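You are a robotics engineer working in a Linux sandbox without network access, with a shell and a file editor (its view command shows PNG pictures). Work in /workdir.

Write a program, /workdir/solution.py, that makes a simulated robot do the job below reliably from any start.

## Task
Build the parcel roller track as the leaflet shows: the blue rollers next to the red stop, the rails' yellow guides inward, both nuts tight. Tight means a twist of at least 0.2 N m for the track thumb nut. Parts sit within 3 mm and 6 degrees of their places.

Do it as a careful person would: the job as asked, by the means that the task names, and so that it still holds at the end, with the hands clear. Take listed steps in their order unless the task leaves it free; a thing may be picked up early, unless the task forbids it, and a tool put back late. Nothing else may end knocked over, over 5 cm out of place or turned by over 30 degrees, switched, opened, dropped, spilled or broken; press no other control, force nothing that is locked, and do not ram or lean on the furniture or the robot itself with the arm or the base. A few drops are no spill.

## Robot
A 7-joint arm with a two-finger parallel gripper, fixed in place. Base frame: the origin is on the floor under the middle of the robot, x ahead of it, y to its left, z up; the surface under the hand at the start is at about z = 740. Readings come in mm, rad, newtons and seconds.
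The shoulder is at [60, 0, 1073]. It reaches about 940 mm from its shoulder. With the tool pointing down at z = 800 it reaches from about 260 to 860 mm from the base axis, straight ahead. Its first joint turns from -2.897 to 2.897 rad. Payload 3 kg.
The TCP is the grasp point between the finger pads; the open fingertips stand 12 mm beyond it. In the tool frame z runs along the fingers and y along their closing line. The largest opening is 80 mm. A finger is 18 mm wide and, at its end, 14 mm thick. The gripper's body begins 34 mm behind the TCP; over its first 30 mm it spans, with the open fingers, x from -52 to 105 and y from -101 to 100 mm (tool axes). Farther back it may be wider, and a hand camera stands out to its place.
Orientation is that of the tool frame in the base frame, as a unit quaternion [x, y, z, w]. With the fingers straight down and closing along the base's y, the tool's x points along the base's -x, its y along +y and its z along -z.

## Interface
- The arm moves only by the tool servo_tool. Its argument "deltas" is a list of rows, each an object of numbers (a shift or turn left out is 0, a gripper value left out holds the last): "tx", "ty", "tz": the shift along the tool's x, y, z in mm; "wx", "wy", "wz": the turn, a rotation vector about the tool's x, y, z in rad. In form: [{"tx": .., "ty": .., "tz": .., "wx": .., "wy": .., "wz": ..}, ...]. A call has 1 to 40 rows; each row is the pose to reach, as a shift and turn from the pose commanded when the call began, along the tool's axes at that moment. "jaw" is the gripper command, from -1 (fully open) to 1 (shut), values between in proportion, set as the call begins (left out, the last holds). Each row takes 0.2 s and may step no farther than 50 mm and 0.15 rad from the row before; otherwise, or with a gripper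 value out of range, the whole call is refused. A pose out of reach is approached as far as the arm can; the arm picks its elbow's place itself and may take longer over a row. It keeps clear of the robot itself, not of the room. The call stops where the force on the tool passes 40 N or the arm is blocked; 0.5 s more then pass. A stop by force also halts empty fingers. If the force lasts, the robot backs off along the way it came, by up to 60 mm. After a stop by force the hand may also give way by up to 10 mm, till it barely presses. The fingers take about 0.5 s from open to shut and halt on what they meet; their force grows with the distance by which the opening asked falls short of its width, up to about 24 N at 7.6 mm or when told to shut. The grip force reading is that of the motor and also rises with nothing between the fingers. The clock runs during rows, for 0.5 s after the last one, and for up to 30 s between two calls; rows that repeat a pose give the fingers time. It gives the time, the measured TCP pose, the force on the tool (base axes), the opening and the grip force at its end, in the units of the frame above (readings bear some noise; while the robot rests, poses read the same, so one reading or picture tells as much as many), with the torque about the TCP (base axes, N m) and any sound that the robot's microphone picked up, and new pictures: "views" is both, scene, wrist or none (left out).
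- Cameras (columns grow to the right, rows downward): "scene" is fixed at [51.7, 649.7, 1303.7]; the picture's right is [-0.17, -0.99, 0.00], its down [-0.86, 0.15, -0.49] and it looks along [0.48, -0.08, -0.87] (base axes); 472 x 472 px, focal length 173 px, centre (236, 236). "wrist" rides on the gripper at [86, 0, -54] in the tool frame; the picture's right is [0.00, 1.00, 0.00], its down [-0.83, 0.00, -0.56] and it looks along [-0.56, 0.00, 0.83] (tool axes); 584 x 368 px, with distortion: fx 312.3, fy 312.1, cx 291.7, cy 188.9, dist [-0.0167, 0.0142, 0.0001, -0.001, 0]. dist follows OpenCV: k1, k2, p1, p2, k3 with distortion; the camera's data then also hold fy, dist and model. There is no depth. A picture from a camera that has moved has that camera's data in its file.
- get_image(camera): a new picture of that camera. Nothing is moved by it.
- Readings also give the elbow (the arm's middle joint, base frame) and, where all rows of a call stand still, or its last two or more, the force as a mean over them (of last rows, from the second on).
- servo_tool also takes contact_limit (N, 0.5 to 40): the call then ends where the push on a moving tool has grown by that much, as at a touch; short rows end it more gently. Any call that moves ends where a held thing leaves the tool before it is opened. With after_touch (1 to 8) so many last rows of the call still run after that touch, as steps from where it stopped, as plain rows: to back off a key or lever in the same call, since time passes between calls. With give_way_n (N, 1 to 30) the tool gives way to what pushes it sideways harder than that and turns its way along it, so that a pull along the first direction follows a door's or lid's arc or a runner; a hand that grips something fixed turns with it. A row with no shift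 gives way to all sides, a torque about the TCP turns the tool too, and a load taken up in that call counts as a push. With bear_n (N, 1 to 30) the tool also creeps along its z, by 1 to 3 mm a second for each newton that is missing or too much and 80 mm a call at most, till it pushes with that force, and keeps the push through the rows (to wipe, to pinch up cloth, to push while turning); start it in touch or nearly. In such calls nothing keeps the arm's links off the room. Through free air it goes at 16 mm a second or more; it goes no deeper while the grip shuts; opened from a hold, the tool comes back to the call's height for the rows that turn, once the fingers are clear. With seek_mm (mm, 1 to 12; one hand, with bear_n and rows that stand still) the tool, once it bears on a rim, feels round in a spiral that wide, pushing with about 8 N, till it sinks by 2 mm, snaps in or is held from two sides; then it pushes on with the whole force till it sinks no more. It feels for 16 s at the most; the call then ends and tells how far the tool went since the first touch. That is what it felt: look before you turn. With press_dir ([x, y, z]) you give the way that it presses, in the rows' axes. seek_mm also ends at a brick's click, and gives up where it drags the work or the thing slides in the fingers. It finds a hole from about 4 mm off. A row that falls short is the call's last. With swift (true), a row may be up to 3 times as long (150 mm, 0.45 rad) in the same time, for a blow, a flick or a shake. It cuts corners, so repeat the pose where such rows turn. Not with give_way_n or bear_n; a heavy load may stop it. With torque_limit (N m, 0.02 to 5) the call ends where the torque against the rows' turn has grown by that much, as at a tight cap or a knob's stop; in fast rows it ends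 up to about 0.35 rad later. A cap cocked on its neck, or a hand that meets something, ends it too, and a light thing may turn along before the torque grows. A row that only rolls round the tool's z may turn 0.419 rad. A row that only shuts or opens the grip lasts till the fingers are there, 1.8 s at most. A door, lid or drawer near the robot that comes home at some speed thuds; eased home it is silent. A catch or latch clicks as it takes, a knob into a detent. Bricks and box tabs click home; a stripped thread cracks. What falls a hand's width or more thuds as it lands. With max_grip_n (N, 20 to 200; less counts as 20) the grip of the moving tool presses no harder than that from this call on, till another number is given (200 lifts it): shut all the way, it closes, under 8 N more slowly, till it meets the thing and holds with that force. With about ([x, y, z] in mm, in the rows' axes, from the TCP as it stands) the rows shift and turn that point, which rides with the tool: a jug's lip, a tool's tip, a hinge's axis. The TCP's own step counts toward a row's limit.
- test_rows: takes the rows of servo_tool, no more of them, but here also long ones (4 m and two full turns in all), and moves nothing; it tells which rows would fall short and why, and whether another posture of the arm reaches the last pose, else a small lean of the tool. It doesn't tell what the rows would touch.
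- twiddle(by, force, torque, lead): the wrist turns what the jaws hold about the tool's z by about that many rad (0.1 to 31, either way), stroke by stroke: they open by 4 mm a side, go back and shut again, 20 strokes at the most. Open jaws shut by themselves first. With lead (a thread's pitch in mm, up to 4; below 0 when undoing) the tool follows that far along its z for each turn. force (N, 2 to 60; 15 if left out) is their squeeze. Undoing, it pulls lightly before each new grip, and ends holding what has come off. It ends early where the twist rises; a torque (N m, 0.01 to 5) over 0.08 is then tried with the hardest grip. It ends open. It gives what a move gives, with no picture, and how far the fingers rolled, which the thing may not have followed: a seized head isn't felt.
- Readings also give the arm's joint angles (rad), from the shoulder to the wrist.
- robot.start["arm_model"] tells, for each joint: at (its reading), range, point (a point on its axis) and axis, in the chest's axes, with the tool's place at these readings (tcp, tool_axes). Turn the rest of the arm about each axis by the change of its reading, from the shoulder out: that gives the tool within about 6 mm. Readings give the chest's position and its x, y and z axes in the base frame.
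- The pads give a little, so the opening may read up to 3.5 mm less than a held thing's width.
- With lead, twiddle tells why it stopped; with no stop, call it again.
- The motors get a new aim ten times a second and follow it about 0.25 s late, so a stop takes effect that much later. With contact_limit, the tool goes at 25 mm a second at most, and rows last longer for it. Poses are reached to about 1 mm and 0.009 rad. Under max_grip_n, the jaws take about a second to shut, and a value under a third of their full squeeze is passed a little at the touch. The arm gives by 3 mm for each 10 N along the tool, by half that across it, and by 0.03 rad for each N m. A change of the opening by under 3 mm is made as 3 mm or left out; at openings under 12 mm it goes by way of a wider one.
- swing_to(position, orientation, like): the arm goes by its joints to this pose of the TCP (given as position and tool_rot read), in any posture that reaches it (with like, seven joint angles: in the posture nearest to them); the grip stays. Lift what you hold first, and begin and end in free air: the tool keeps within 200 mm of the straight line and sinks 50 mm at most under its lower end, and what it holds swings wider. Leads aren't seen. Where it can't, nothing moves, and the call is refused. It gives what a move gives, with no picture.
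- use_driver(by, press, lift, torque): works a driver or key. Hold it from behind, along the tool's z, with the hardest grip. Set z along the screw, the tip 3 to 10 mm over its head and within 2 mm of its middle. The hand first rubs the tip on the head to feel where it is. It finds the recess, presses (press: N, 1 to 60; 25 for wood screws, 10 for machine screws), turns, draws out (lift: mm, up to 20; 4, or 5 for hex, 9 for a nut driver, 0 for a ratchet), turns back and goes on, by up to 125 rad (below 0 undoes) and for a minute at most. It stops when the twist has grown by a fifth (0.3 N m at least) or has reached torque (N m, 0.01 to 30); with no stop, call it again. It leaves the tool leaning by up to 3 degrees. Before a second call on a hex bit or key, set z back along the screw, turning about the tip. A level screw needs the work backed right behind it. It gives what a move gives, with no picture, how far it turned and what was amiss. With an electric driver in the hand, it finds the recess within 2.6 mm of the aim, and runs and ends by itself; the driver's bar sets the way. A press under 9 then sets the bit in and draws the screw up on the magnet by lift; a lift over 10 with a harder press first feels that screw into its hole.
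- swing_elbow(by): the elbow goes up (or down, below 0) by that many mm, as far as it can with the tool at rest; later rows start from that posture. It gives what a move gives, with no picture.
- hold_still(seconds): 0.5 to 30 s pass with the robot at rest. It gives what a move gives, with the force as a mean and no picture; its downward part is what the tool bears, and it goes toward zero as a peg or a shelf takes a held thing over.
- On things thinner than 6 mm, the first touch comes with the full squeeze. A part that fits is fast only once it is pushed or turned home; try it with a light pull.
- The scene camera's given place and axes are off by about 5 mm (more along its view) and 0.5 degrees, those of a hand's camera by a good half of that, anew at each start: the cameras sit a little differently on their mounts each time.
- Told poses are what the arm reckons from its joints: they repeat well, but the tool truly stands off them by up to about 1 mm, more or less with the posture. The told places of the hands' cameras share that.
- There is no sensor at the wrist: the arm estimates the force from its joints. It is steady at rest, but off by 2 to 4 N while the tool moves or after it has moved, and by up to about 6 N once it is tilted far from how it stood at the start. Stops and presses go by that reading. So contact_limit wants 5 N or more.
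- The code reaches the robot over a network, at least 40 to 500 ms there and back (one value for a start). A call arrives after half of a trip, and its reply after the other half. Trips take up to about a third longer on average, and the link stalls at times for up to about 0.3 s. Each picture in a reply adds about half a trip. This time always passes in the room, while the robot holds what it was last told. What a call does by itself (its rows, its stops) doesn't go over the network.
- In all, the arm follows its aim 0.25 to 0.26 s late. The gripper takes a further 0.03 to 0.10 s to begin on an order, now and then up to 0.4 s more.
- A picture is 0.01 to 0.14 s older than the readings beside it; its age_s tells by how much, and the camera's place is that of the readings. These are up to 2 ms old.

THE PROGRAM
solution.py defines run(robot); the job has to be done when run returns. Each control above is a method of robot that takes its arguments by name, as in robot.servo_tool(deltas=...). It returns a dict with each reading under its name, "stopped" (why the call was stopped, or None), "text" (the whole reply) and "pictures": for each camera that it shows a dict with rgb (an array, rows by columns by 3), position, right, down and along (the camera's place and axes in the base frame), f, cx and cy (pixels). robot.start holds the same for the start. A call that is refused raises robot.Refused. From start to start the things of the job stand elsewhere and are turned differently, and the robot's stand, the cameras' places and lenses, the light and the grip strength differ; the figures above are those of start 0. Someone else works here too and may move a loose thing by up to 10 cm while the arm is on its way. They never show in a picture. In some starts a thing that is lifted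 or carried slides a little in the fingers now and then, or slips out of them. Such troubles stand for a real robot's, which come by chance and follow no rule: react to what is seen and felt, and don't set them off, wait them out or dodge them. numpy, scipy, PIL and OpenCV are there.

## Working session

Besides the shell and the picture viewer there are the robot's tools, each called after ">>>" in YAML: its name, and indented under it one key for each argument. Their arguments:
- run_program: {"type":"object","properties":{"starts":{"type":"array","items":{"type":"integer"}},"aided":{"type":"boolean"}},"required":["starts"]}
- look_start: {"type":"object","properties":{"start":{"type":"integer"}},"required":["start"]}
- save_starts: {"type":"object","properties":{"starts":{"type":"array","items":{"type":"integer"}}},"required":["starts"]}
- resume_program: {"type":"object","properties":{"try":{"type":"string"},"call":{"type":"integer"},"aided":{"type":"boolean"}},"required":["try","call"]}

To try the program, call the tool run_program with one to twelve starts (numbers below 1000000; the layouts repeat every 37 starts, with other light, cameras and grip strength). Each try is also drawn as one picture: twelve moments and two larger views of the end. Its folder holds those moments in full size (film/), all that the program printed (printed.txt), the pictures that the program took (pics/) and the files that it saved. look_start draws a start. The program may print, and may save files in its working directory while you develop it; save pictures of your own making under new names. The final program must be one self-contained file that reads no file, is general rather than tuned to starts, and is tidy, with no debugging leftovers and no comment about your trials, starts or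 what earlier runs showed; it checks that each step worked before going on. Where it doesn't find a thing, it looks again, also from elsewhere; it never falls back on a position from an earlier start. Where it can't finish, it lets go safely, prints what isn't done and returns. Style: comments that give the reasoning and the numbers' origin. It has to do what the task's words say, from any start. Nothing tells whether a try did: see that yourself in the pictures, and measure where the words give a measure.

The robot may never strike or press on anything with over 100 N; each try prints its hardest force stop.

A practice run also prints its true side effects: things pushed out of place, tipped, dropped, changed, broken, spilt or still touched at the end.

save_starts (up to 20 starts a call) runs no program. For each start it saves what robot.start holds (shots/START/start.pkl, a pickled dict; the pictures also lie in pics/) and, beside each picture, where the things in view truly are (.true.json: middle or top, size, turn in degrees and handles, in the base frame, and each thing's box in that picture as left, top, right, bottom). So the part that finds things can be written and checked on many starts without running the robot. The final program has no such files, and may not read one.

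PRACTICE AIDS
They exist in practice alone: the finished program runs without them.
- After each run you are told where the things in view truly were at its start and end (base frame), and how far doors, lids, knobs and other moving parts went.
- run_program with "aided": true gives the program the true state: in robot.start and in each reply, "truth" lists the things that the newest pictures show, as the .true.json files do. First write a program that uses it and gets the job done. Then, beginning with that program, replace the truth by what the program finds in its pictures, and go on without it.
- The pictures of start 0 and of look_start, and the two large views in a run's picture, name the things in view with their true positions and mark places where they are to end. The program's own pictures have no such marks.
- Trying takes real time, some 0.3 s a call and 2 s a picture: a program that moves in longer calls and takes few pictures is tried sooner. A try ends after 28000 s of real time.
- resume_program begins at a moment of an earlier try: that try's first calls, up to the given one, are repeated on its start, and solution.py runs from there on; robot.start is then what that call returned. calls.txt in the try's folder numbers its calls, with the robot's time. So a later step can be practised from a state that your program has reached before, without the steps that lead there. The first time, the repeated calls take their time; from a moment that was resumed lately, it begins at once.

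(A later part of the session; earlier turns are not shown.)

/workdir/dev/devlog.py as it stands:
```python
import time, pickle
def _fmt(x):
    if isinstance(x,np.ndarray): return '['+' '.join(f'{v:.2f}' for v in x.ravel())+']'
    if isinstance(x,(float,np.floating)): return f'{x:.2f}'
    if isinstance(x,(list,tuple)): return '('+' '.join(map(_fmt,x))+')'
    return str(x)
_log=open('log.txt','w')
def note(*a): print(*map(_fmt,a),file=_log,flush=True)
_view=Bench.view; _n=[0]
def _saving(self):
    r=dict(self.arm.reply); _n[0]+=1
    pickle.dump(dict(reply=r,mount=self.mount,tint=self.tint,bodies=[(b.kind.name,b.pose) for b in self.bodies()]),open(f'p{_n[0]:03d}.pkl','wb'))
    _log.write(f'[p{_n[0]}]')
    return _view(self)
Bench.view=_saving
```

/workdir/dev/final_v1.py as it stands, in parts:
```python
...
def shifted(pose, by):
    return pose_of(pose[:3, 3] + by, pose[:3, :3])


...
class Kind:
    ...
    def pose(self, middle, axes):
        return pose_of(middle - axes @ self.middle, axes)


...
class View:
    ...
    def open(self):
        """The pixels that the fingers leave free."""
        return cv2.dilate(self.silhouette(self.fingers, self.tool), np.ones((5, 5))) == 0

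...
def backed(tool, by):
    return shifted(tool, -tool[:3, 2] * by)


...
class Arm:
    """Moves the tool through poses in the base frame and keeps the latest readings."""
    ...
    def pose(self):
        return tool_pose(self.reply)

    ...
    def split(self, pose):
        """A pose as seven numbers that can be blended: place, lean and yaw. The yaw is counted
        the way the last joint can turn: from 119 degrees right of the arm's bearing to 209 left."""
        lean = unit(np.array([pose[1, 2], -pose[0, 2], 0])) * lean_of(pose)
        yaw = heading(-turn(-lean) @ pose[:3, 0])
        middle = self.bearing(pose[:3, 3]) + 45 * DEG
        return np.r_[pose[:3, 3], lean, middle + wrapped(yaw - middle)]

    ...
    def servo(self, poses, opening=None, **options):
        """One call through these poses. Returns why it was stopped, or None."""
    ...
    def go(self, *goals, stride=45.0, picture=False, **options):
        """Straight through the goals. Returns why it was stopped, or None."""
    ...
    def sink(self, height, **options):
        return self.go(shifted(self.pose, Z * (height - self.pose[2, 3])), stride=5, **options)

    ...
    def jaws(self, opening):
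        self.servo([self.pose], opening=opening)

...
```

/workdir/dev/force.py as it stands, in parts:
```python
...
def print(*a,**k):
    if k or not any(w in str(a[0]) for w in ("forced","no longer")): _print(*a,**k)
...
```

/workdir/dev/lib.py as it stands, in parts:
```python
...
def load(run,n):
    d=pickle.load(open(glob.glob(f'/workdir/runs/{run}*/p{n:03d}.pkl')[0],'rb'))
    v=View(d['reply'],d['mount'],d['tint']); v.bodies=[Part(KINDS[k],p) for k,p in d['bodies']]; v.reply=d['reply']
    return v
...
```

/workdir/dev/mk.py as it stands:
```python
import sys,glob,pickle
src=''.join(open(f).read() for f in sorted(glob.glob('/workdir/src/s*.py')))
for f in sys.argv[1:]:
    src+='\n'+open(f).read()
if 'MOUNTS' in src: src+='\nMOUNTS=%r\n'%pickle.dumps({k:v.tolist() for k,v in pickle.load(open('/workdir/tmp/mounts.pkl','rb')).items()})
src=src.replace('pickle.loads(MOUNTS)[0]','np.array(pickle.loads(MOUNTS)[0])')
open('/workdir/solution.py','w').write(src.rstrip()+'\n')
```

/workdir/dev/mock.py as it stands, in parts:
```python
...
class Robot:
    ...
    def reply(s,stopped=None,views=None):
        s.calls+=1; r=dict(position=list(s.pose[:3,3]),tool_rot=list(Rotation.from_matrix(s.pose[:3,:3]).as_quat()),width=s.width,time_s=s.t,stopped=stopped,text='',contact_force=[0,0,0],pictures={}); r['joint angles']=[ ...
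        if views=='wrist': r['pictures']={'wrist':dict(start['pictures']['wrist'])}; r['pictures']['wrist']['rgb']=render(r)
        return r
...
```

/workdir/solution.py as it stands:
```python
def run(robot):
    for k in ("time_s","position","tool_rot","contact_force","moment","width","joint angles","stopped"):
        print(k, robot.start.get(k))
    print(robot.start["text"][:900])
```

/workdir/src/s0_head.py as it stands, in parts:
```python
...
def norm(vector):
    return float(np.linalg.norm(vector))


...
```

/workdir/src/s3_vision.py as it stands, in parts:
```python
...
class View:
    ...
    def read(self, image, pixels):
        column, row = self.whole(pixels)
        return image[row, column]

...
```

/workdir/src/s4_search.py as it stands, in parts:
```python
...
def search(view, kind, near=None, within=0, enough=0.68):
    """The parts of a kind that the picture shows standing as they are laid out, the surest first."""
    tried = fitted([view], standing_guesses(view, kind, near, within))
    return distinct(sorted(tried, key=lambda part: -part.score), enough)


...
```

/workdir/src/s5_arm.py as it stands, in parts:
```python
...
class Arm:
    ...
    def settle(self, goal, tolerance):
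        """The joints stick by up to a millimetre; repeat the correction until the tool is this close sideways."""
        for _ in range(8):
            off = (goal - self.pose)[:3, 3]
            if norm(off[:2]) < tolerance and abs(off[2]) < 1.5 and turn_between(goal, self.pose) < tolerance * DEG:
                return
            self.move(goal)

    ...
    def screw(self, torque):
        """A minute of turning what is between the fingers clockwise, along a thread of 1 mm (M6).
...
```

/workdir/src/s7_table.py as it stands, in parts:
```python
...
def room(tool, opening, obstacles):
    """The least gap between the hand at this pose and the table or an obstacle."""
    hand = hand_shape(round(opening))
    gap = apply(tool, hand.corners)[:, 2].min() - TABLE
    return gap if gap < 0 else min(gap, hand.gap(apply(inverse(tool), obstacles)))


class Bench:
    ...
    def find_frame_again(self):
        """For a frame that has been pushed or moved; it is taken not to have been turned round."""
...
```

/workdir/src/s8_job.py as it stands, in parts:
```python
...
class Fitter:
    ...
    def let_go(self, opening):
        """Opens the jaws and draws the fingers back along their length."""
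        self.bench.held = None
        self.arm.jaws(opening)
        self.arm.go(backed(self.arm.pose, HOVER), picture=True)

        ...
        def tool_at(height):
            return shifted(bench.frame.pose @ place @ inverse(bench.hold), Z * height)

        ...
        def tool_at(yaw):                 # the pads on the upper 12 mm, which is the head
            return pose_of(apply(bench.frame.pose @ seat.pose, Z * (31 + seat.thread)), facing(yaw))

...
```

```bash
cd /workdir && cp dev/final_v1.py solution.py && python - <<'E'
L=[l.split() for l in open('runs/036_start649291/calls.txt')]
t=[0]+[float(l[1]) for l in L]
line=[]
for i,l in enumerate(L[:222]):
    d=t[i+1]-t[i]
    line.append(f"{l[0]}:{d:.1f}"+('' if l[3]=='servo_tool' else '('+l[3][:6]+')'))
print(' '.join(line))
import json,glob
for f in sorted(glob.glob('runs/036_start649291/pics/*wrist.json')):
    n=int(f.split('/')[-1][:3])
    if n<195:
        d=json.load(open(f)); print(n,[round(x) for x in d['position']],[round(x,2) for x in d['along']],end=' | ')
print(d.keys())
E
```

```text
1:4.3 2:8.8 3:3.7 4:4.0 5:3.9 6:16.5 7:5.7 8:5.9 9:7.3 10:6.2 11:9.7 12:1.5 13:1.5 14:1.2 15:4.2 16:1.2 17:1.2 18:1.0 19:1.0 20:1.1 21:1.4 22:5.4 23:1.5 24:1.4 25:1.2 26:5.0 27:1.3 28:1.4 29:1.0 30:0.9 31:1.2 32:1.4 33:6.3 34:1.6 35:0.9 36:1.0 37:1.0 38:1.5 39:1.2 40:4.9 41:1.3 42:1.0 43:1.1 44:1.0 45:1.0 46:1.2 47:1.3 48:7.9 49:1.8 50:1.5 51:1.2 52:6.2 53:1.8 54:1.2 55:1.4 56:1.3 57:1.5 58:1.2 59:8.8 60:1.6 61:0.9 62:1.5 63:1.2 64:5.0 65:1.2 66:1.0 67:1.0 68:1.2 69:0.9 70:1.0 71:1.7 72:1.2 73:6.3 74:1.8 75:1.4 76:1.2 77:4.2 78:1.3 79:1.0 80:1.1 81:1.0 82:1.0 83:1.2 84:1.2 85:6.5 86:1.4 87:1.4 88:1.2 89:5.2 90:1.2 91:1.0 92:1.2 93:1.0 94:1.0 95:1.5 96:1.2 97:5.9 98:1.6 99:1.0 100:1.0 101:1.4 102:1.2 103:5.0 104:1.3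 105:1.0 106:1.0 107:1.0 108:1.2 109:1.0 110:1.0 111:1.2 112:1.2 113:2.8(test_r) 114:3.8 115:1.6 116:1.5 117:1.2 118:5.0 119:1.2 120:1.2 121:1.0 122:1.0 123:1.2 124:1.1 125:1.5(test_r) 126:5.6 127:1.8 128:1.5 129:1.2 130:4.8 131:1.2 132:1.0 133:0.9 134:1.0 135:1.2 136:1.2 137:1.0 138:1.2 139:1.4 140:7.4 141:1.4 142:1.5 143:1.2 144:6.0 145:1.3 146:1.2 147:1.0 148:1.0 149:1.2 150:1.4 151:4.7 152:5.2 153:1.3 154:1.5 155:1.2 156:6.2 157:1.2 158:1.0 159:1.0 160:1.2 161:1.0 162:0.9 163:1.2 164:1.4 165:4.8 166:1.6(test_r) 167:4.0 168:1.4 169:1.0 170:1.4 171:1.2 172:6.2 173:1.3 174:1.0 175:1.2 176:1.0 177:1.1 178:1.2 179:1.2 180:4.8 181:6.4 182:1.3 183:0.9 184:1.5 185:1.2 186:8.2 187:1.2 188:1.2 189:1.0 190:1.0 191:1.5 192:1.4 193:4.7 194:5.8 195:1.3 196:1.7 197:1.2 198:8.2 199:1.2 200:1.2 201:1.2 202:1.0 203:1.2 204:1.2 205:4.7 206:6.9 207:1.8 208:1.4 209:1.5 210:1.1 211:1.4 212:2.8 213:4.7 214:5.4 215:13.7 216:2.4 217:1.2 218:1.5 219:1.2 220:4.6 221:1.2 222:1.0
0 [-5, 394, 1037] [0.56, -0.0, -0.83] | 1 [78, 338, 1070] [0.03, 0.67, -0.74] | 2 [194, 600, 959] [0.56, 0.06, -0.82] | 4 [299, 527, 984] [0.15, 0.34, -0.93] | 5 [435, 506, 958] [-0.37, 0.43, -0.83] | 7 [450, 647, 977] [-0.43, -0.12, -0.9] | 8 [233, 313, 1034] [0.28, 0.81, -0.51] | 10 [482, 397, 1014] [0.32, 0.31, -0.9] | 12 [306, 254, 1017] [0.31, 0.32, -0.9] | 14 [118, 298, 1017] [0.08, 0.43, -0.9] | 16 [93, 602, 1015] [0.02, 0.44, -0.9] | 18 [490, 372, 864] [0.15, 0.54, -0.83] | 23 [323, 599, 857] [0.41, 0.39, -0.83] | 31 [323, 601, 886] [0.41, 0.38, -0.83] | 32 [361, 342, 871] [0.35, 0.34, -0.87] | 37 [293, 641, 865] [0.36, 0.33, -0.87] | 45 [296, 644, 892] [0.35, 0.33, -0.88] | 46 [334, 294, 871] [0.38, 0.3, -0.87] | 55 [360, 568, 864] [0.36, 0.33, -0.87] | 63 [364, 571, 892] [0.35, 0.33, -0.88] | 64 [397, 435, 864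] [0.46, -0.32, -0.83] | 71 [376, 669, 856] [-0.38, 0.41, -0.83] | 76 [377, 670, 884] [-0.38, 0.41, -0.83] | 78 [397, 334, 865] [0.55, 0.11, -0.83] | 84 [387, 525, 858] [0.41, 0.38, -0.83] | 93 [388, 527, 886] [0.4, 0.37, -0.84] | 94 [237, 281, 878] [0.32, 0.26, -0.91] | 99 [238, 520, 871] [0.29, 0.28, -0.91] | 107 [246, 527, 898] [0.29, 0.27, -0.92] | 108 [363, 219, 873] [0.35, 0.34, -0.87] | 113 [198, 554, 863] [0.36, 0.34, -0.87] | 121 [202, 557, 891] [0.36, 0.34, -0.87] | 122 [389, 182, 874] [0.33, 0.35, -0.88] | 129 [268, 482, 862] [0.36, 0.33, -0.87] | 139 [270, 483, 892] [0.36, 0.33, -0.87] | 141 [269, 271, 878] [0.39, 0.13, -0.91] | 146 [173, 599, 869] [0.31, 0.27, -0.91] | 152 [179, 604, 900] [0.3, 0.27, -0.91] | 154 [322, 167, 877] [0.26, 0.32, -0.91] | 159 [309, 450, 871] [0.3, 0.28, -0.91] | 169 [314, 457, 898] [0.3, 0.28, -0.91] | 170 [150, 645, 863] [-0.48, 0.3, -0.83] | 174 [277, 556, 851] [0.4, 0.39, -0.83] | 181 [276, 558, 882] [0.41, 0.38, -0.83] | 182 [410, 541, 926] [-0.39, 0.41, -0.83] | 183 [179, 692, 864] [-0.48, 0.3, -0.83] | 188 [243, 593, 851] [0.41, 0.39, -0.82] | dict_keys(['position', 'right', 'down', 'along', 'f', 'cx', 'cy', 'fy', 'dist', 'model', 'age_s'])
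```

```bash
cd /workdir && cat > solution.py <<'E'
def run(robot):
    print(robot.start["text"][:900])
E
```

```text
(no output)
```

>>> resume_program:
  try: "036_start649291"
  call: 211

```text
start 649291: the program ran to its end; ended at 481 s after 0 calls; force stops 1, the hardest at 40 N; side effects: none; picture: runs/042_start649291/film.png
truly, at the start (base frame, mm): track frame middle [339.0, 615.0, 769.0], turned -47.0 degrees; bearing block middle [288.0, 324.0, 751.0], turned -50.0 degrees; bearing block middle [360.0, 214.0, 751.0], turned -40.0 degrees; bearing block middle [328.0, 290.0, 751.0], turned -72.0 degrees; bearing block middle [395.0, 342.0, 751.0], turned -51.0 degrees; bearing block middle [419.0, 273.0, 751.0], turned -45.0 degrees; bearing block middle [442.0, 238.0, 751.0], turned -42.0 degrees; bearing block middle [513.0, 456.0, 751.0], turned -14.0 degrees; bearing block middle [416.0, 394.0, 751.0], turned -47.0 degrees; bearing block middle [487.0, 352.0, 751.0], turned -78.0 degrees; bearing block middle [467.0, 386.0, 751.0], turned -34.0 degrees; steel roller middle [76.0, 691.0, 759.0], turned 58.0 degrees; steel roller middle [105.0, 738.0, 759.0], turned 58.0 degrees; steel roller middle [165.0, 833.0, 759.0], turned 58.0 degrees; blue brake roller middle [46.0, 643.0, 759.0], turned 58.0 degrees; blue brake roller middle [135.0, 786.0, 759.0], turned 58.0 degrees
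truly, at the end (base frame, mm): track frame middle [339.0, 615.0, 769.0], turned -47.0 degrees; steel roller middle [339.0, 616.0, 777.0], turned -47.0 degrees; steel roller middle [305.0, 652.0, 777.0], turned -47.0 degrees; steel roller middle [270.0, 689.0, 777.0], turned -47.0 degrees; blue brake roller middle [373.0, 578.0, 777.0], turned -47.0 degrees; blue brake roller middle [407.0, 542.0, 777.0], turned -47.0 degrees; guide rail middle [162.0, 428.0, 751.0], turned -44.0 degrees; guide rail middle [270.0, 455.0, 751.0], turned -40.0 degrees; red end stop middle [555.0, 387.0, 772.0], turned 49.0 degrees; track thumb nut middle [545.0, 507.0, 756.0], turned -6.0 degrees; track thumb nut middle [638.0, 403.0, 756.0], turned -32.0 degrees; battery cover middle [654.0, 265.0, 746.0], turned -45.0 degrees; battery cover middle [711.0, 209.0, 746.0], turned -43.0 degrees; hand scanner middle [564.0, 140.0, 751.0], turned -43.0 degrees; hand scanner middle [628.0, 76.0, 751.0], turned -46.0 degrees; hand scanner middle [692.0, 13.0, 751.0], turned -44.0 degrees
time_s: 480.6
position: [541.3, 396.9, 838.1]
tool_rot: [0.289, 0.957, 0.001, 0.0]
contact_force: [1.7, -0.9, 0.2]
moment: [-0.01, -0.15, -0.11]
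width: 0.0
grasp_force: 28.6
joint angles: [0.866, 0.56, -0.182, 1.932, 0.157, 0.661, 1.173]
elbow: [225.1, 169.9, 1297.9]
joints allow a turn about the tool's z of: [1.396, -5.411]
chest position: [-0.1, 0.2, 1073.0]
chest axes: [[1.0, -0.0001, 0.0001], [0.0001, 1.0, -0.0001], [-0.0001, 0.0001, 1.0]]
stops so far: 1, the hardest at 40 N
stopped in row 4: the held thing left the tool; the commanded pose is now the measured one
```

```bash
cd /workdir && cp solution.py dev/probe.py && cp dev/final_v1.py solution.py
```

```text
(no output)
```

```bash
cd /workdir && cp dev/probe.py solution.py
```

```text
(no output)
```

>>> resume_program:
  try: "036_start649291"
  call: 112

```text
start 649291: the program ran to its end; ended at 268 s after 0 calls; force stops 1, the hardest at 40 N; side effects: none; picture: runs/043_start649291/film.png
truly, at the start (base frame, mm): track frame middle [339.0, 615.0, 769.0], turned -47.0 degrees; bearing block middle [288.0, 324.0, 751.0], turned -50.0 degrees; bearing block middle [360.0, 214.0, 751.0], turned -40.0 degrees; bearing block middle [328.0, 290.0, 751.0], turned -72.0 degrees; bearing block middle [395.0, 342.0, 751.0], turned -51.0 degrees; bearing block middle [419.0, 273.0, 751.0], turned -45.0 degrees; bearing block middle [442.0, 238.0, 751.0], turned -42.0 degrees; bearing block middle [513.0, 456.0, 751.0], turned -14.0 degrees; bearing block middle [416.0, 394.0, 751.0], turned -47.0 degrees; bearing block middle [487.0, 352.0, 751.0], turned -78.0 degrees; bearing block middle [467.0, 386.0, 751.0], turned -34.0 degrees; steel roller middle [76.0, 691.0, 759.0], turned 58.0 degrees; steel roller middle [105.0, 738.0, 759.0], turned 58.0 degrees; steel roller middle [165.0, 833.0, 759.0], turned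 58.0 degrees; blue brake roller middle [46.0, 643.0, 759.0], turned 58.0 degrees; blue brake roller middle [135.0, 786.0, 759.0], turned 58.0 degrees
truly, at the end (base frame, mm): track frame middle [339.0, 615.0, 769.0], turned -47.0 degrees; bearing block middle [292.0, 572.0, 771.0], turned -47.0 degrees; bearing block middle [360.0, 214.0, 751.0], turned -40.0 degrees; bearing block middle [328.0, 290.0, 751.0], turned -72.0 degrees; bearing block middle [420.0, 623.0, 771.0], turned -48.0 degrees; bearing block middle [258.0, 609.0, 771.0], turned -47.0 degrees; bearing block middle [326.0, 535.0, 771.0], turned -48.0 degrees; bearing block middle [386.0, 659.0, 771.0], turned -47.0 degrees; bearing block middle [352.0, 696.0, 771.0], turned -47.0 degrees; bearing block middle [454.0, 586.0, 771.0], turned -47.0 degrees; bearing block middle [317.0, 733.0, 771.0], turned 133.0 degrees; steel roller middle [76.0, 691.0, 759.0], turned 58.0 degrees; steel roller middle [105.0, 738.0, 759.0], turned 58.0 degrees; steel roller middle [165.0, 833.0, 759.0], turned 58.0 degrees; blue brake roller middle [46.0, 643.0, 759.0], turned 58.0 degrees; blue brake roller middle [135.0, 786.0, 759.0], turned 58.0 degrees
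time_s: 268.0
position: [329.5, 537.0, 831.3]
tool_rot: [-0.363, 0.931, -0.016, -0.04]
contact_force: [-0.2, -0.1, -0.8]
moment: [0.06, -0.02, -0.17]
width: 27.1
grasp_force: 0.0
joint angles: [0.897, 0.55, 0.209, 1.957, -0.12, 0.73, 0.431]
elbow: [193.1, 193.9, 1299.9]
joints allow a turn about the tool's z of: [2.269, -4.538]
chest position: [0.0, 0.1, 1073.0]
chest axes: [[1.0, 0.0, 0.0], [0.0, 1.0, 0.0], [0.0, 0.0, 1.0]]
stops so far: 1, the hardest at 40 N
```

```bash
cd /workdir && cp dev/final_v1.py solution.py
```

```text
(no output)
```

```bash
cd /workdir && cp dev/probe.py solution.py
```

```text
(no output)
```

>>> resume_program:
  try: "036_start649291"
  call: 47

```text
start 649291: the program ran to its end; ended at 140 s after 0 calls; force stops 0; side effects: none; picture: runs/044_start649291/film.png
truly, at the start (base frame, mm): track frame middle [339.0, 615.0, 769.0], turned -47.0 degrees; bearing block middle [288.0, 324.0, 751.0], turned -50.0 degrees; bearing block middle [360.0, 214.0, 751.0], turned -40.0 degrees; bearing block middle [328.0, 290.0, 751.0], turned -72.0 degrees; bearing block middle [395.0, 342.0, 751.0], turned -51.0 degrees; bearing block middle [419.0, 273.0, 751.0], turned -45.0 degrees; bearing block middle [442.0, 238.0, 751.0], turned -42.0 degrees; bearing block middle [513.0, 456.0, 751.0], turned -14.0 degrees; bearing block middle [416.0, 394.0, 751.0], turned -47.0 degrees; bearing block middle [487.0, 352.0, 751.0], turned -78.0 degrees; bearing block middle [467.0, 386.0, 751.0], turned -34.0 degrees; steel roller middle [76.0, 691.0, 759.0], turned 58.0 degrees; steel roller middle [105.0, 738.0, 759.0], turned 58.0 degrees; steel roller middle [165.0, 833.0, 759.0], turned 58.0 degrees; blue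 brake roller middle [46.0, 643.0, 759.0], turned 58.0 degrees; blue brake roller middle [135.0, 786.0, 759.0], turned 58.0 degrees
truly, at the end (base frame, mm): track frame middle [339.0, 615.0, 769.0], turned -47.0 degrees; bearing block middle [288.0, 324.0, 751.0], turned -50.0 degrees; bearing block middle [360.0, 214.0, 751.0], turned -40.0 degrees; bearing block middle [328.0, 290.0, 751.0], turned -72.0 degrees; bearing block middle [420.0, 623.0, 771.0], turned -48.0 degrees; bearing block middle [419.0, 273.0, 751.0], turned -45.0 degrees; bearing block middle [442.0, 238.0, 751.0], turned -42.0 degrees; bearing block middle [386.0, 659.0, 771.0], turned -47.0 degrees; bearing block middle [352.0, 696.0, 771.0], turned -47.0 degrees; bearing block middle [487.0, 352.0, 751.0], turned -78.0 degrees; bearing block middle [467.0, 386.0, 751.0], turned -34.0 degrees; steel roller middle [76.0, 691.0, 759.0], turned 58.0 degrees; steel roller middle [105.0, 738.0, 759.0], turned 58.0 degrees; steel roller middle [165.0, 833.0, 759.0], turned 58.0 degrees; blue brake roller middle [46.0, 643.0, 759.0], turned 58.0 degrees; blue brake roller middle [135.0, 786.0, 759.0], turned 58.0 degrees
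time_s: 139.3
position: [423.2, 625.1, 830.8]
tool_rot: [-0.363, 0.931, -0.017, -0.044]
contact_force: [0.9, -0.5, -1.5]
moment: [0.07, 0.06, -0.1]
width: 27.1
grasp_force: 0.0
joint angles: [0.913, 0.895, 0.175, 1.325, -0.127, 1.025, 0.356]
elbow: [231.1, 243.9, 1206.9]
joints allow a turn about the tool's z of: [1.92, -4.363]
chest position: [0.0, 0.1, 1073.0]
chest axes: [[1.0, 0.0, 0.0], [0.0, 1.0, 0.0], [0.0, 0.0, 1.0]]
```

```bash
cd /workdir && cp dev/final_v1.py solution.py; python - <<'E'
from PIL import Image, ImageDraw
ns=[32,37,45,46,55,63,64,71,76]
M=Image.new('RGB',(584*3,368*3))
for i,n in enumerate(ns):
    im=Image.open(f'runs/036_start649291/pics/{n:03d}_wrist.png').convert('RGB'); ImageDraw.Draw(im).text((5,5),str(n),fill=(255,255,0)); M.paste(im,(584*(i%3),368*(i//3)))
M.save('tmp/m.png')
E
```

```text
(no output)
```

View /workdir/tmp/m.png

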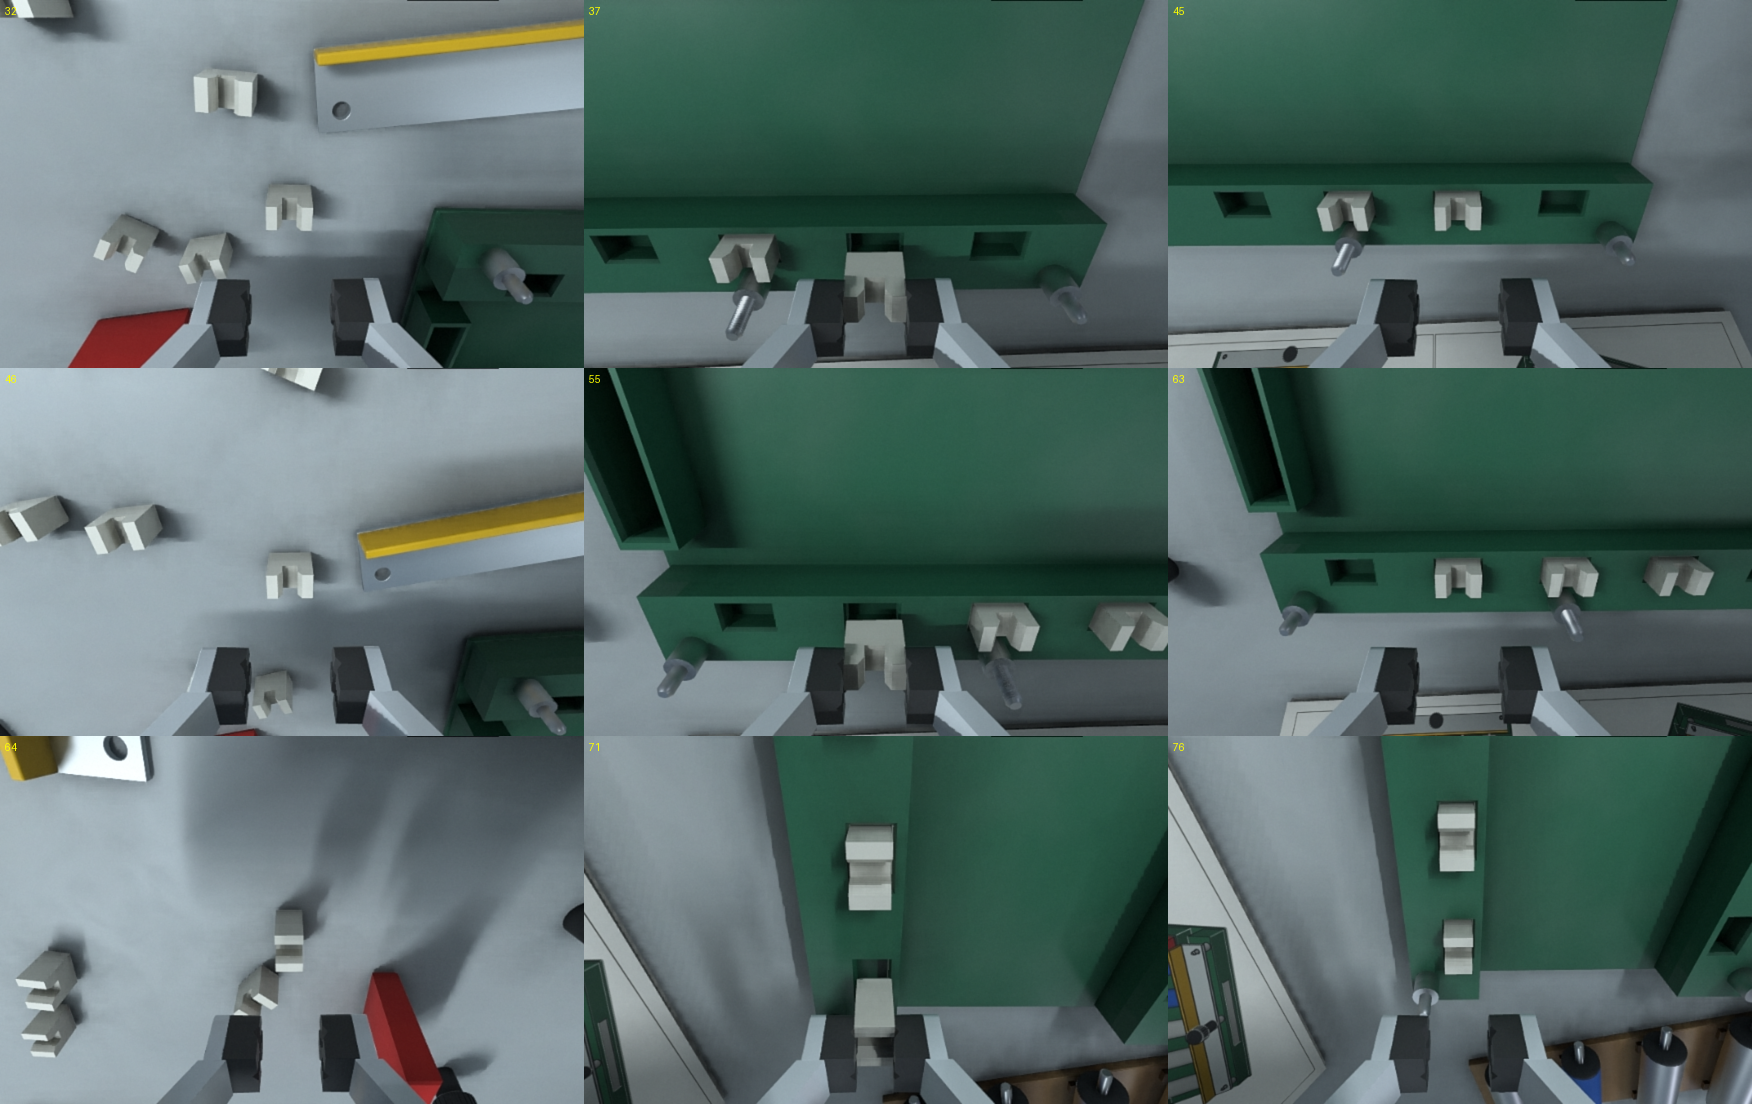

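```bash
cd /workdir && cp dev/probe.py solution.py
```

```text
(no output)
```

>>> resume_program:
  try: "036_start649291"
  call: 55

```text
start 649291: the program ran to its end; ended at 162 s after 0 calls; force stops 0; side effects: track block is still touched; picture: runs/045_start649291/film.png
truly, at the start (base frame, mm): track frame middle [339.0, 615.0, 769.0], turned -47.0 degrees; bearing block middle [288.0, 324.0, 751.0], turned -50.0 degrees; bearing block middle [360.0, 214.0, 751.0], turned -40.0 degrees; bearing block middle [328.0, 290.0, 751.0], turned -72.0 degrees; bearing block middle [395.0, 342.0, 751.0], turned -51.0 degrees; bearing block middle [419.0, 273.0, 751.0], turned -45.0 degrees; bearing block middle [442.0, 238.0, 751.0], turned -42.0 degrees; bearing block middle [513.0, 456.0, 751.0], turned -14.0 degrees; bearing block middle [416.0, 394.0, 751.0], turned -47.0 degrees; bearing block middle [487.0, 352.0, 751.0], turned -78.0 degrees; bearing block middle [467.0, 386.0, 751.0], turned -34.0 degrees; steel roller middle [76.0, 691.0, 759.0], turned 58.0 degrees; steel roller middle [105.0, 738.0, 759.0], turned 58.0 degrees; steel roller middle [165.0, 833.0, 759.0], turned 58.0 degrees; blue brake roller middle [46.0, 643.0, 759.0], turned 58.0 degrees; blue brake roller middle [135.0, 786.0, 759.0], turned 58.0 degrees
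truly, at the end (base frame, mm): track frame middle [339.0, 615.0, 769.0], turned -47.0 degrees; bearing block middle [288.0, 324.0, 751.0], turned -50.0 degrees; bearing block middle [360.0, 214.0, 751.0], turned -40.0 degrees; bearing block middle [328.0, 290.0, 751.0], turned -72.0 degrees; bearing block middle [420.0, 623.0, 771.0], turned -48.0 degrees; bearing block middle [419.0, 273.0, 751.0], turned -45.0 degrees; bearing block middle [442.0, 238.0, 751.0], turned -42.0 degrees; bearing block middle [386.0, 659.0, 771.0], turned -47.0 degrees; bearing block middle [352.0, 696.0, 771.0], turned -47.0 degrees; bearing block middle [487.0, 352.0, 751.0], turned -78.0 degrees; bearing block middle [318.0, 733.0, 778.0], turned 133.0 degrees; steel roller middle [76.0, 691.0, 759.0], turned 58.0 degrees; steel roller middle [105.0, 738.0, 759.0], turned 58.0 degrees; steel roller middle [165.0, 833.0, 759.0], turned 58.0 degrees; blue brake roller middle [46.0, 643.0, 759.0], turned 58.0 degrees; blue brake roller middle [135.0, 786.0, 759.0], turned 58.0 degrees
time_s: 162.3
position: [318.1, 732.4, 792.3]
tool_rot: [0.916, -0.402, 0.0, 0.002]
contact_force: [-0.5, -5.8, 7.6]
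moment: [-0.12, -0.14, -0.19]
width: 11.3
grasp_force: 36.9
joint angles: [1.002, 1.175, 0.412, 0.991, -0.438, 1.056, -0.918]
elbow: [205.1, 287.9, 1124.9]
joints allow a turn about the tool's z of: [3.316, -2.793]
chest position: [-0.1, -0.2, 1073.0]
chest axes: [[1.0, 0.0, 0.0001], [0.0, 1.0, 0.0003], [-0.0001, -0.0003, 1.0]]
```

```bash
cd /workdir && cp dev/final_v1.py solution.py
```

```text
(no output)
```

```bash
cd /workdir && cp dev/probe.py solution.py
```

```text
(no output)
```

>>> resume_program:
  try: "036_start649291"
  call: 56

```text
start 649291: the program ran to its end; ended at 164 s after 0 calls; force stops 1, the hardest at 40 N; side effects: track block is still touched; picture: runs/046_start649291/film.png
truly, at the start (base frame, mm): track frame middle [339.0, 615.0, 769.0], turned -47.0 degrees; bearing block middle [288.0, 324.0, 751.0], turned -50.0 degrees; bearing block middle [360.0, 214.0, 751.0], turned -40.0 degrees; bearing block middle [328.0, 290.0, 751.0], turned -72.0 degrees; bearing block middle [395.0, 342.0, 751.0], turned -51.0 degrees; bearing block middle [419.0, 273.0, 751.0], turned -45.0 degrees; bearing block middle [442.0, 238.0, 751.0], turned -42.0 degrees; bearing block middle [513.0, 456.0, 751.0], turned -14.0 degrees; bearing block middle [416.0, 394.0, 751.0], turned -47.0 degrees; bearing block middle [487.0, 352.0, 751.0], turned -78.0 degrees; bearing block middle [467.0, 386.0, 751.0], turned -34.0 degrees; steel roller middle [76.0, 691.0, 759.0], turned 58.0 degrees; steel roller middle [105.0, 738.0, 759.0], turned 58.0 degrees; steel roller middle [165.0, 833.0, 759.0], turned 58.0 degrees; blue brake roller middle [46.0, 643.0, 759.0], turned 58.0 degrees; blue brake roller middle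 [135.0, 786.0, 759.0], turned 58.0 degrees
truly, at the end (base frame, mm): track frame middle [339.0, 615.0, 769.0], turned -47.0 degrees; bearing block middle [288.0, 324.0, 751.0], turned -50.0 degrees; bearing block middle [360.0, 214.0, 751.0], turned -40.0 degrees; bearing block middle [328.0, 290.0, 751.0], turned -72.0 degrees; bearing block middle [420.0, 623.0, 771.0], turned -48.0 degrees; bearing block middle [419.0, 273.0, 751.0], turned -45.0 degrees; bearing block middle [442.0, 238.0, 751.0], turned -42.0 degrees; bearing block middle [386.0, 659.0, 771.0], turned -47.0 degrees; bearing block middle [352.0, 696.0, 771.0], turned -47.0 degrees; bearing block middle [487.0, 352.0, 751.0], turned -78.0 degrees; bearing block middle [317.0, 733.0, 771.0], turned 133.0 degrees; steel roller middle [76.0, 691.0, 759.0], turned 58.0 degrees; steel roller middle [105.0, 738.0, 759.0], turned 58.0 degrees; blue brake roller middle [46.0, 643.0, 759.0], turned 58.0 degrees; blue brake roller middle [135.0, 786.0, 759.0], turned 58.0 degrees; guide rail middle [162.0, 428.0, 751.0], turned -44.0 degrees
time_s: 163.6
position: [317.9, 732.1, 785.2]
tool_rot: [0.916, -0.401, 0.0, 0.003]
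contact_force: [0.6, -0.7, 1.0]
moment: [0.06, -0.16, -0.23]
width: 11.3
grasp_force: 36.9
joint angles: [1.004, 1.185, 0.41, 0.99, -0.44, 1.047, -0.918]
elbow: [205.1, 287.9, 1121.9]
joints allow a turn about the tool's z of: [3.316, -2.793]
chest position: [0.0, 0.1, 1073.0]
chest axes: [[1.0, 0.0, 0.0], [0.0, 1.0, 0.0], [0.0, 0.0, 1.0]]
stops so far: 1, the hardest at 40 N
stopped in row 2: the force on the tool passed its limit at 40 N (the readings are from after the stop); the commanded pose is now the measured one
```

```bash
cd /workdir && cp dev/final_v1.py solution.py
```

```text
(no output)
```

```bash
cd /workdir && cp dev/final_v1.py solution.py && cat >> solution.py <<'E'


def run(robot):
    arm = Arm(robot)
    def show(tag): print(tag, arm.reply["position"], arm.reply["contact_force"], arm.reply["stopped"], [l for l in arm.reply["text"].split("\n") if "stop" in l or "seek" in l or "felt" in l or "touch" in l])
    home = 785.2
    show("start")
    arm.servo([arm.pose] * 5, bear_n=10, seek_mm=3, press_dir=list(-arm.pose[2, :3]))
    show("seek")
    st = arm.sink(home - 2)
    show("press")
    reached = arm.pose[2, 3]
    if reached > home - 2 + 0.7 and not st:
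        arm.go(shifted(arm.pose, Z * (reached - home + 2)))
    show("eased")
    arm.jaws(19); arm.go(backed(arm.pose, 45), picture=True)
    show("clear")
E
grep -n "met a rim" -B4 -A8 src/s8_job.py; grep -n "def tighten" -A22 src/s8_job.py
```

```text
277-                bench.travel(tool_at(seat.entry + 8), picture=True)
278-                continue
279-            arm.settle(tool_at(seat.entry + 2), 0.35 if seat.kind in (RAIL, NUT) else 0.55)
280-            home = tool_at(seat.thread)[2, 3]
281:            if arm.sink(home + 2.5, contact_limit=10):        # it has met a rim: feel round for the way in
282-                note("  blocked", arm.pose[2, 3] - home, np.array(arm.reply["contact_force"]))  #D
283-                arm.servo([arm.pose] * 5, bear_n=10, seek_mm=3, press_dir=list(-arm.pose[2, :3]))
284-            reached = arm.press(home - 2)
285-            note("  down", (arm.pose - tool_at(seat.thread))[:3, 3], np.array(arm.reply["contact_force"]))  #D
286-            if reached < home + 2.5:      # on a rim it would stand at least 5 higher
287-                return
288-            arm.go(shifted(arm.pose, Z * (seat.entry + 8)))   # by itself, since the tool springs back as it comes free
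289-            arm.move(tool_at(seat.entry + 8), picture=True)
371:    def tighten(self, seat):
372-        """Runs a nut down its stud until the twist is reached, and looks that it has come down to the rail."""
373-        arm, bench = self.arm, self.bench
374-
375-        def tool_at(yaw):                 # the pads on the upper 12 mm, which is the head
376-            return pose_of(apply(bench.frame.pose @ seat.pose, Z * (31 + seat.thread)), facing(yaw))
377-
378-        bench.travel(backed(tool_at(arm.bearing(seat.part.middle)), 25), opening=38)
379-        for enough in TWISTS:
380-            arm.settle(tool_at(arm.split(arm.pose)[6]), 0.5)
381-            rolled, twist = arm.screw(0.5)
382-            seat.thread = max(0, seat.thread - rolled / (2 * np.pi))
383-            if twist >= enough:
384-                break
385-        self.let_go(40)
386-        bench.find_frame_again()          # the strokes make it creep by up to 3 mm
387-        seat.thread, seat.part = 0, None
388-        self.inspect(seat)
389-        seat.tight = twist >= enough and bool(seat.part) and seat.thread < 2.5
390-
391-    def fill(self, seat):
392-        arm, bench = self.arm, self.bench
393-        for _ in range(16):
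```

>>> resume_program:
  try: "036_start649291"
  call: 55

```text
start 649291: the program ran to its end; ended at 170 s after 5 calls; force stops 0; side effects: none; picture: runs/047_start649291/film.png
truly, at the start (base frame, mm): track frame middle [339.0, 615.0, 769.0], turned -47.0 degrees; bearing block middle [288.0, 324.0, 751.0], turned -50.0 degrees; bearing block middle [360.0, 214.0, 751.0], turned -40.0 degrees; bearing block middle [328.0, 290.0, 751.0], turned -72.0 degrees; bearing block middle [395.0, 342.0, 751.0], turned -51.0 degrees; bearing block middle [419.0, 273.0, 751.0], turned -45.0 degrees; bearing block middle [442.0, 238.0, 751.0], turned -42.0 degrees; bearing block middle [513.0, 456.0, 751.0], turned -14.0 degrees; bearing block middle [416.0, 394.0, 751.0], turned -47.0 degrees; bearing block middle [487.0, 352.0, 751.0], turned -78.0 degrees; bearing block middle [467.0, 386.0, 751.0], turned -34.0 degrees; steel roller middle [76.0, 691.0, 759.0], turned 58.0 degrees; steel roller middle [105.0, 738.0, 759.0], turned 58.0 degrees; steel roller middle [165.0, 833.0, 759.0], turned 58.0 degrees; blue brake roller middle [46.0, 643.0, 759.0], turned 58.0 degrees; blue brake roller middle [135.0, 786.0, 759.0], turned 58.0 degrees
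truly, at the end (base frame, mm): track frame middle [339.0, 615.0, 769.0], turned -47.0 degrees; bearing block middle [288.0, 324.0, 751.0], turned -50.0 degrees; bearing block middle [360.0, 214.0, 751.0], turned -40.0 degrees; bearing block middle [328.0, 290.0, 751.0], turned -72.0 degrees; bearing block middle [420.0, 623.0, 771.0], turned -48.0 degrees; bearing block middle [419.0, 273.0, 751.0], turned -45.0 degrees; bearing block middle [442.0, 238.0, 751.0], turned -42.0 degrees; bearing block middle [386.0, 659.0, 771.0], turned -47.0 degrees; bearing block middle [352.0, 696.0, 771.0], turned -47.0 degrees; bearing block middle [487.0, 352.0, 751.0], turned -78.0 degrees; bearing block middle [318.0, 733.0, 771.0], turned 133.0 degrees; steel roller middle [76.0, 691.0, 759.0], turned 58.0 degrees; steel roller middle [105.0, 738.0, 759.0], turned 58.0 degrees; steel roller middle [165.0, 833.0, 759.0], turned 58.0 degrees; blue brake roller middle [46.0, 643.0, 759.0], turned 58.0 degrees; blue brake roller middle [135.0, 786.0, 759.0], turned 58.0 degrees
start [318.1, 732.4, 792.3] [-0.5, -5.8, 7.6] None []
seek [317.5, 731.6, 785.4] [1.0, -0.2, 1.1] stopped in row 5: it sank and bears again, or is held from two sides; the commanded pose is now the measured one ['the tool went since the first touch: [-0.7, -0.9, -7.0]', 'stopped in row 5: it sank and bears again, or is held from two sides; the commanded pose is now the measured one']
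press [317.9, 731.9, 785.4] [0.9, -0.8, 3.2] None []
eased [317.9, 731.8, 785.4] [1.2, 0.0, 0.4] None []
clear [317.9, 731.0, 830.9] [0.6, -0.4, -1.1] None []
```

```bash
cd /workdir && cp dev/final_v1.py solution.py; cat runs/032_*/log.txt runs/037_*/log.txt | grep -E "^  press" | awk '{print $2}' | python -c "
import sys,numpy as np
a=np.array([float(x) for x in sys.stdin]); print(len(a), np.percentile(a,[0,1,5,25,50,75,95,99,100]))"; cat runs/03[0-2]_*/log.txt runs/037_*/log.txt | grep -E "twiddle" | grep -v "turns too hard\|torque asked" | grep -E "[a-z]{3,} [a-z]{3,} [a-z]" | head; cat runs/03[0-2]_*/log.txt runs/037_*/log.txt | grep -c twiddle
```

```text
287 [0.22   0.4344 1.353  1.72   1.93   2.18   3.044  4.707  7.7   ]
234
```

```bash
cd /workdir && python - <<'E'
p='src/s8_job.py'; s=open(p).read()
def sub(a,b):
    global s
    assert s.count(a)==1,a
    s=s.replace(a,b)
sub("""            if arm.sink(home + 2.5, contact_limit=10):        # it has met a rim: feel round for the way in
""","""            # On a rim, or jammed 2 mm short (which takes only 7 N), it feels round for the way in.
            if arm.sink(home + 2.5, contact_limit=10) or arm.pose[2, 3] > home + 4.5:
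""")
sub("""            arm.settle(tool_at(arm.split(arm.pose)[6]), 0.5)
            rolled, twist = arm.screw(0.5)
            seat.thread = max(0, seat.thread - rolled / (2 * np.pi))
            if twist >= enough:
                break
        self.let_go(40)
        bench.find_frame_again()          # the strokes make it creep by up to 3 mm
        seat.thread, seat.part = 0, None
""","""            tool = tool_at(arm.split(arm.pose)[6])
            arm.settle(tool, 0.5)
            rolled, twist = arm.screw(0.5)
            seat.thread = max(0, seat.thread - rolled / (2 * np.pi))
            # The open fingers have 5 mm of room. Pulled aside by nearly that, one may have caught on the guide.
            if twist >= enough or norm((arm.pose - tool)[:2, 3]) > 4:
                break
        self.let_go(40)
        bench.find_frame_again()          # the strokes make it creep by up to 3 mm
        seat.part = None
""")
open(p,'w').write(s)
E
grep -n "^THREAD" src/*.py; cat runs/03[0-2]_*/log.txt runs/037_*/log.txt | python -c "
import sys,re,numpy as np
tot=[];cur=0;th=None;P=[];D=[];last=None
for l in sys.stdin:
    m=re.search(r'off seat \[\S+ \S+ (\S+)\]',l)
    if m:
        if cur: tot.append(th-cur/2/np.pi); D.append(np.ptp(np.array(P)[:,:2],axis=0).max()); cur=0;P=[]
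        th=float(m[1])
    m=re.search(r'twiddle (\S+) .*\[(.*)\]',l)
    if m: cur+=float(m[1]); P.append([float(x) for x in m[2].split()])
print(np.round(np.sort(tot),1)); print(np.round(np.sort(D),1))"
python dev/mk.py dev/devlog.py && sed -i 's/norm((arm.pose - tool)\[:2, 3\]) > 4:/seat.thread > 0 or norm((arm.pose - tool)[:2, 3]) > 4:/' solution.py && grep -n "seat.thread > 0 or" solution.py
```

```text
src/s6_grips.py:96:THREAD = 6.4                              # how high over the rail a nut rests on its stud before it is turned
[-6.3 -3.9 -3.  -2.4 -1.1 -0.9 -0.8 -0.8 -0.8 -0.8 -0.8 -0.8 -0.8 -0.8
 -0.8 -0.7 -0.6 -0.6 -0.6 -0.6 -0.6 -0.6 -0.6 -0.5 -0.5 -0.5 -0.5 -0.5
 -0.4 -0.4 -0.4 -0.4 -0.4 -0.4 -0.4 -0.3 -0.3 -0.3 -0.3 -0.3 -0.2 -0.2
 -0.2 -0.2 -0.2 -0.2 -0.2 -0.2 -0.2 -0.2 -0.1 -0.1 -0.1 -0.1 -0.1 -0.1
 -0.1 -0.1 -0.  -0.  -0.   0.   0.   0.   0.1  0.1  0.1  0.1  0.2  0.3
  0.5  0.5  0.6  1.1]
[0.1 0.1 0.2 0.2 0.3 0.4 0.4 0.4 0.4 0.4 0.4 0.4 0.4 0.4 0.4 0.5 0.5 0.5
 0.5 0.5 0.5 0.5 0.5 0.6 0.6 0.6 0.6 0.6 0.6 0.6 0.6 0.6 0.6 0.7 0.7 0.7
 0.7 0.7 0.7 0.7 0.7 0.8 0.8 0.8 0.8 0.8 0.8 0.8 0.8 0.8 0.9 0.9 0.9 0.9
 0.9 0.9 1.  1.  1.1 1.1 1.1 1.1 1.1 1.2 1.2 1.2 1.2 1.3 1.4 1.4 1.7 1.9
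 2.7 2.8]
2025:            if twist >= enough or seat.thread > 0 or norm((arm.pose - tool)[:2, 3]) > 4:
```

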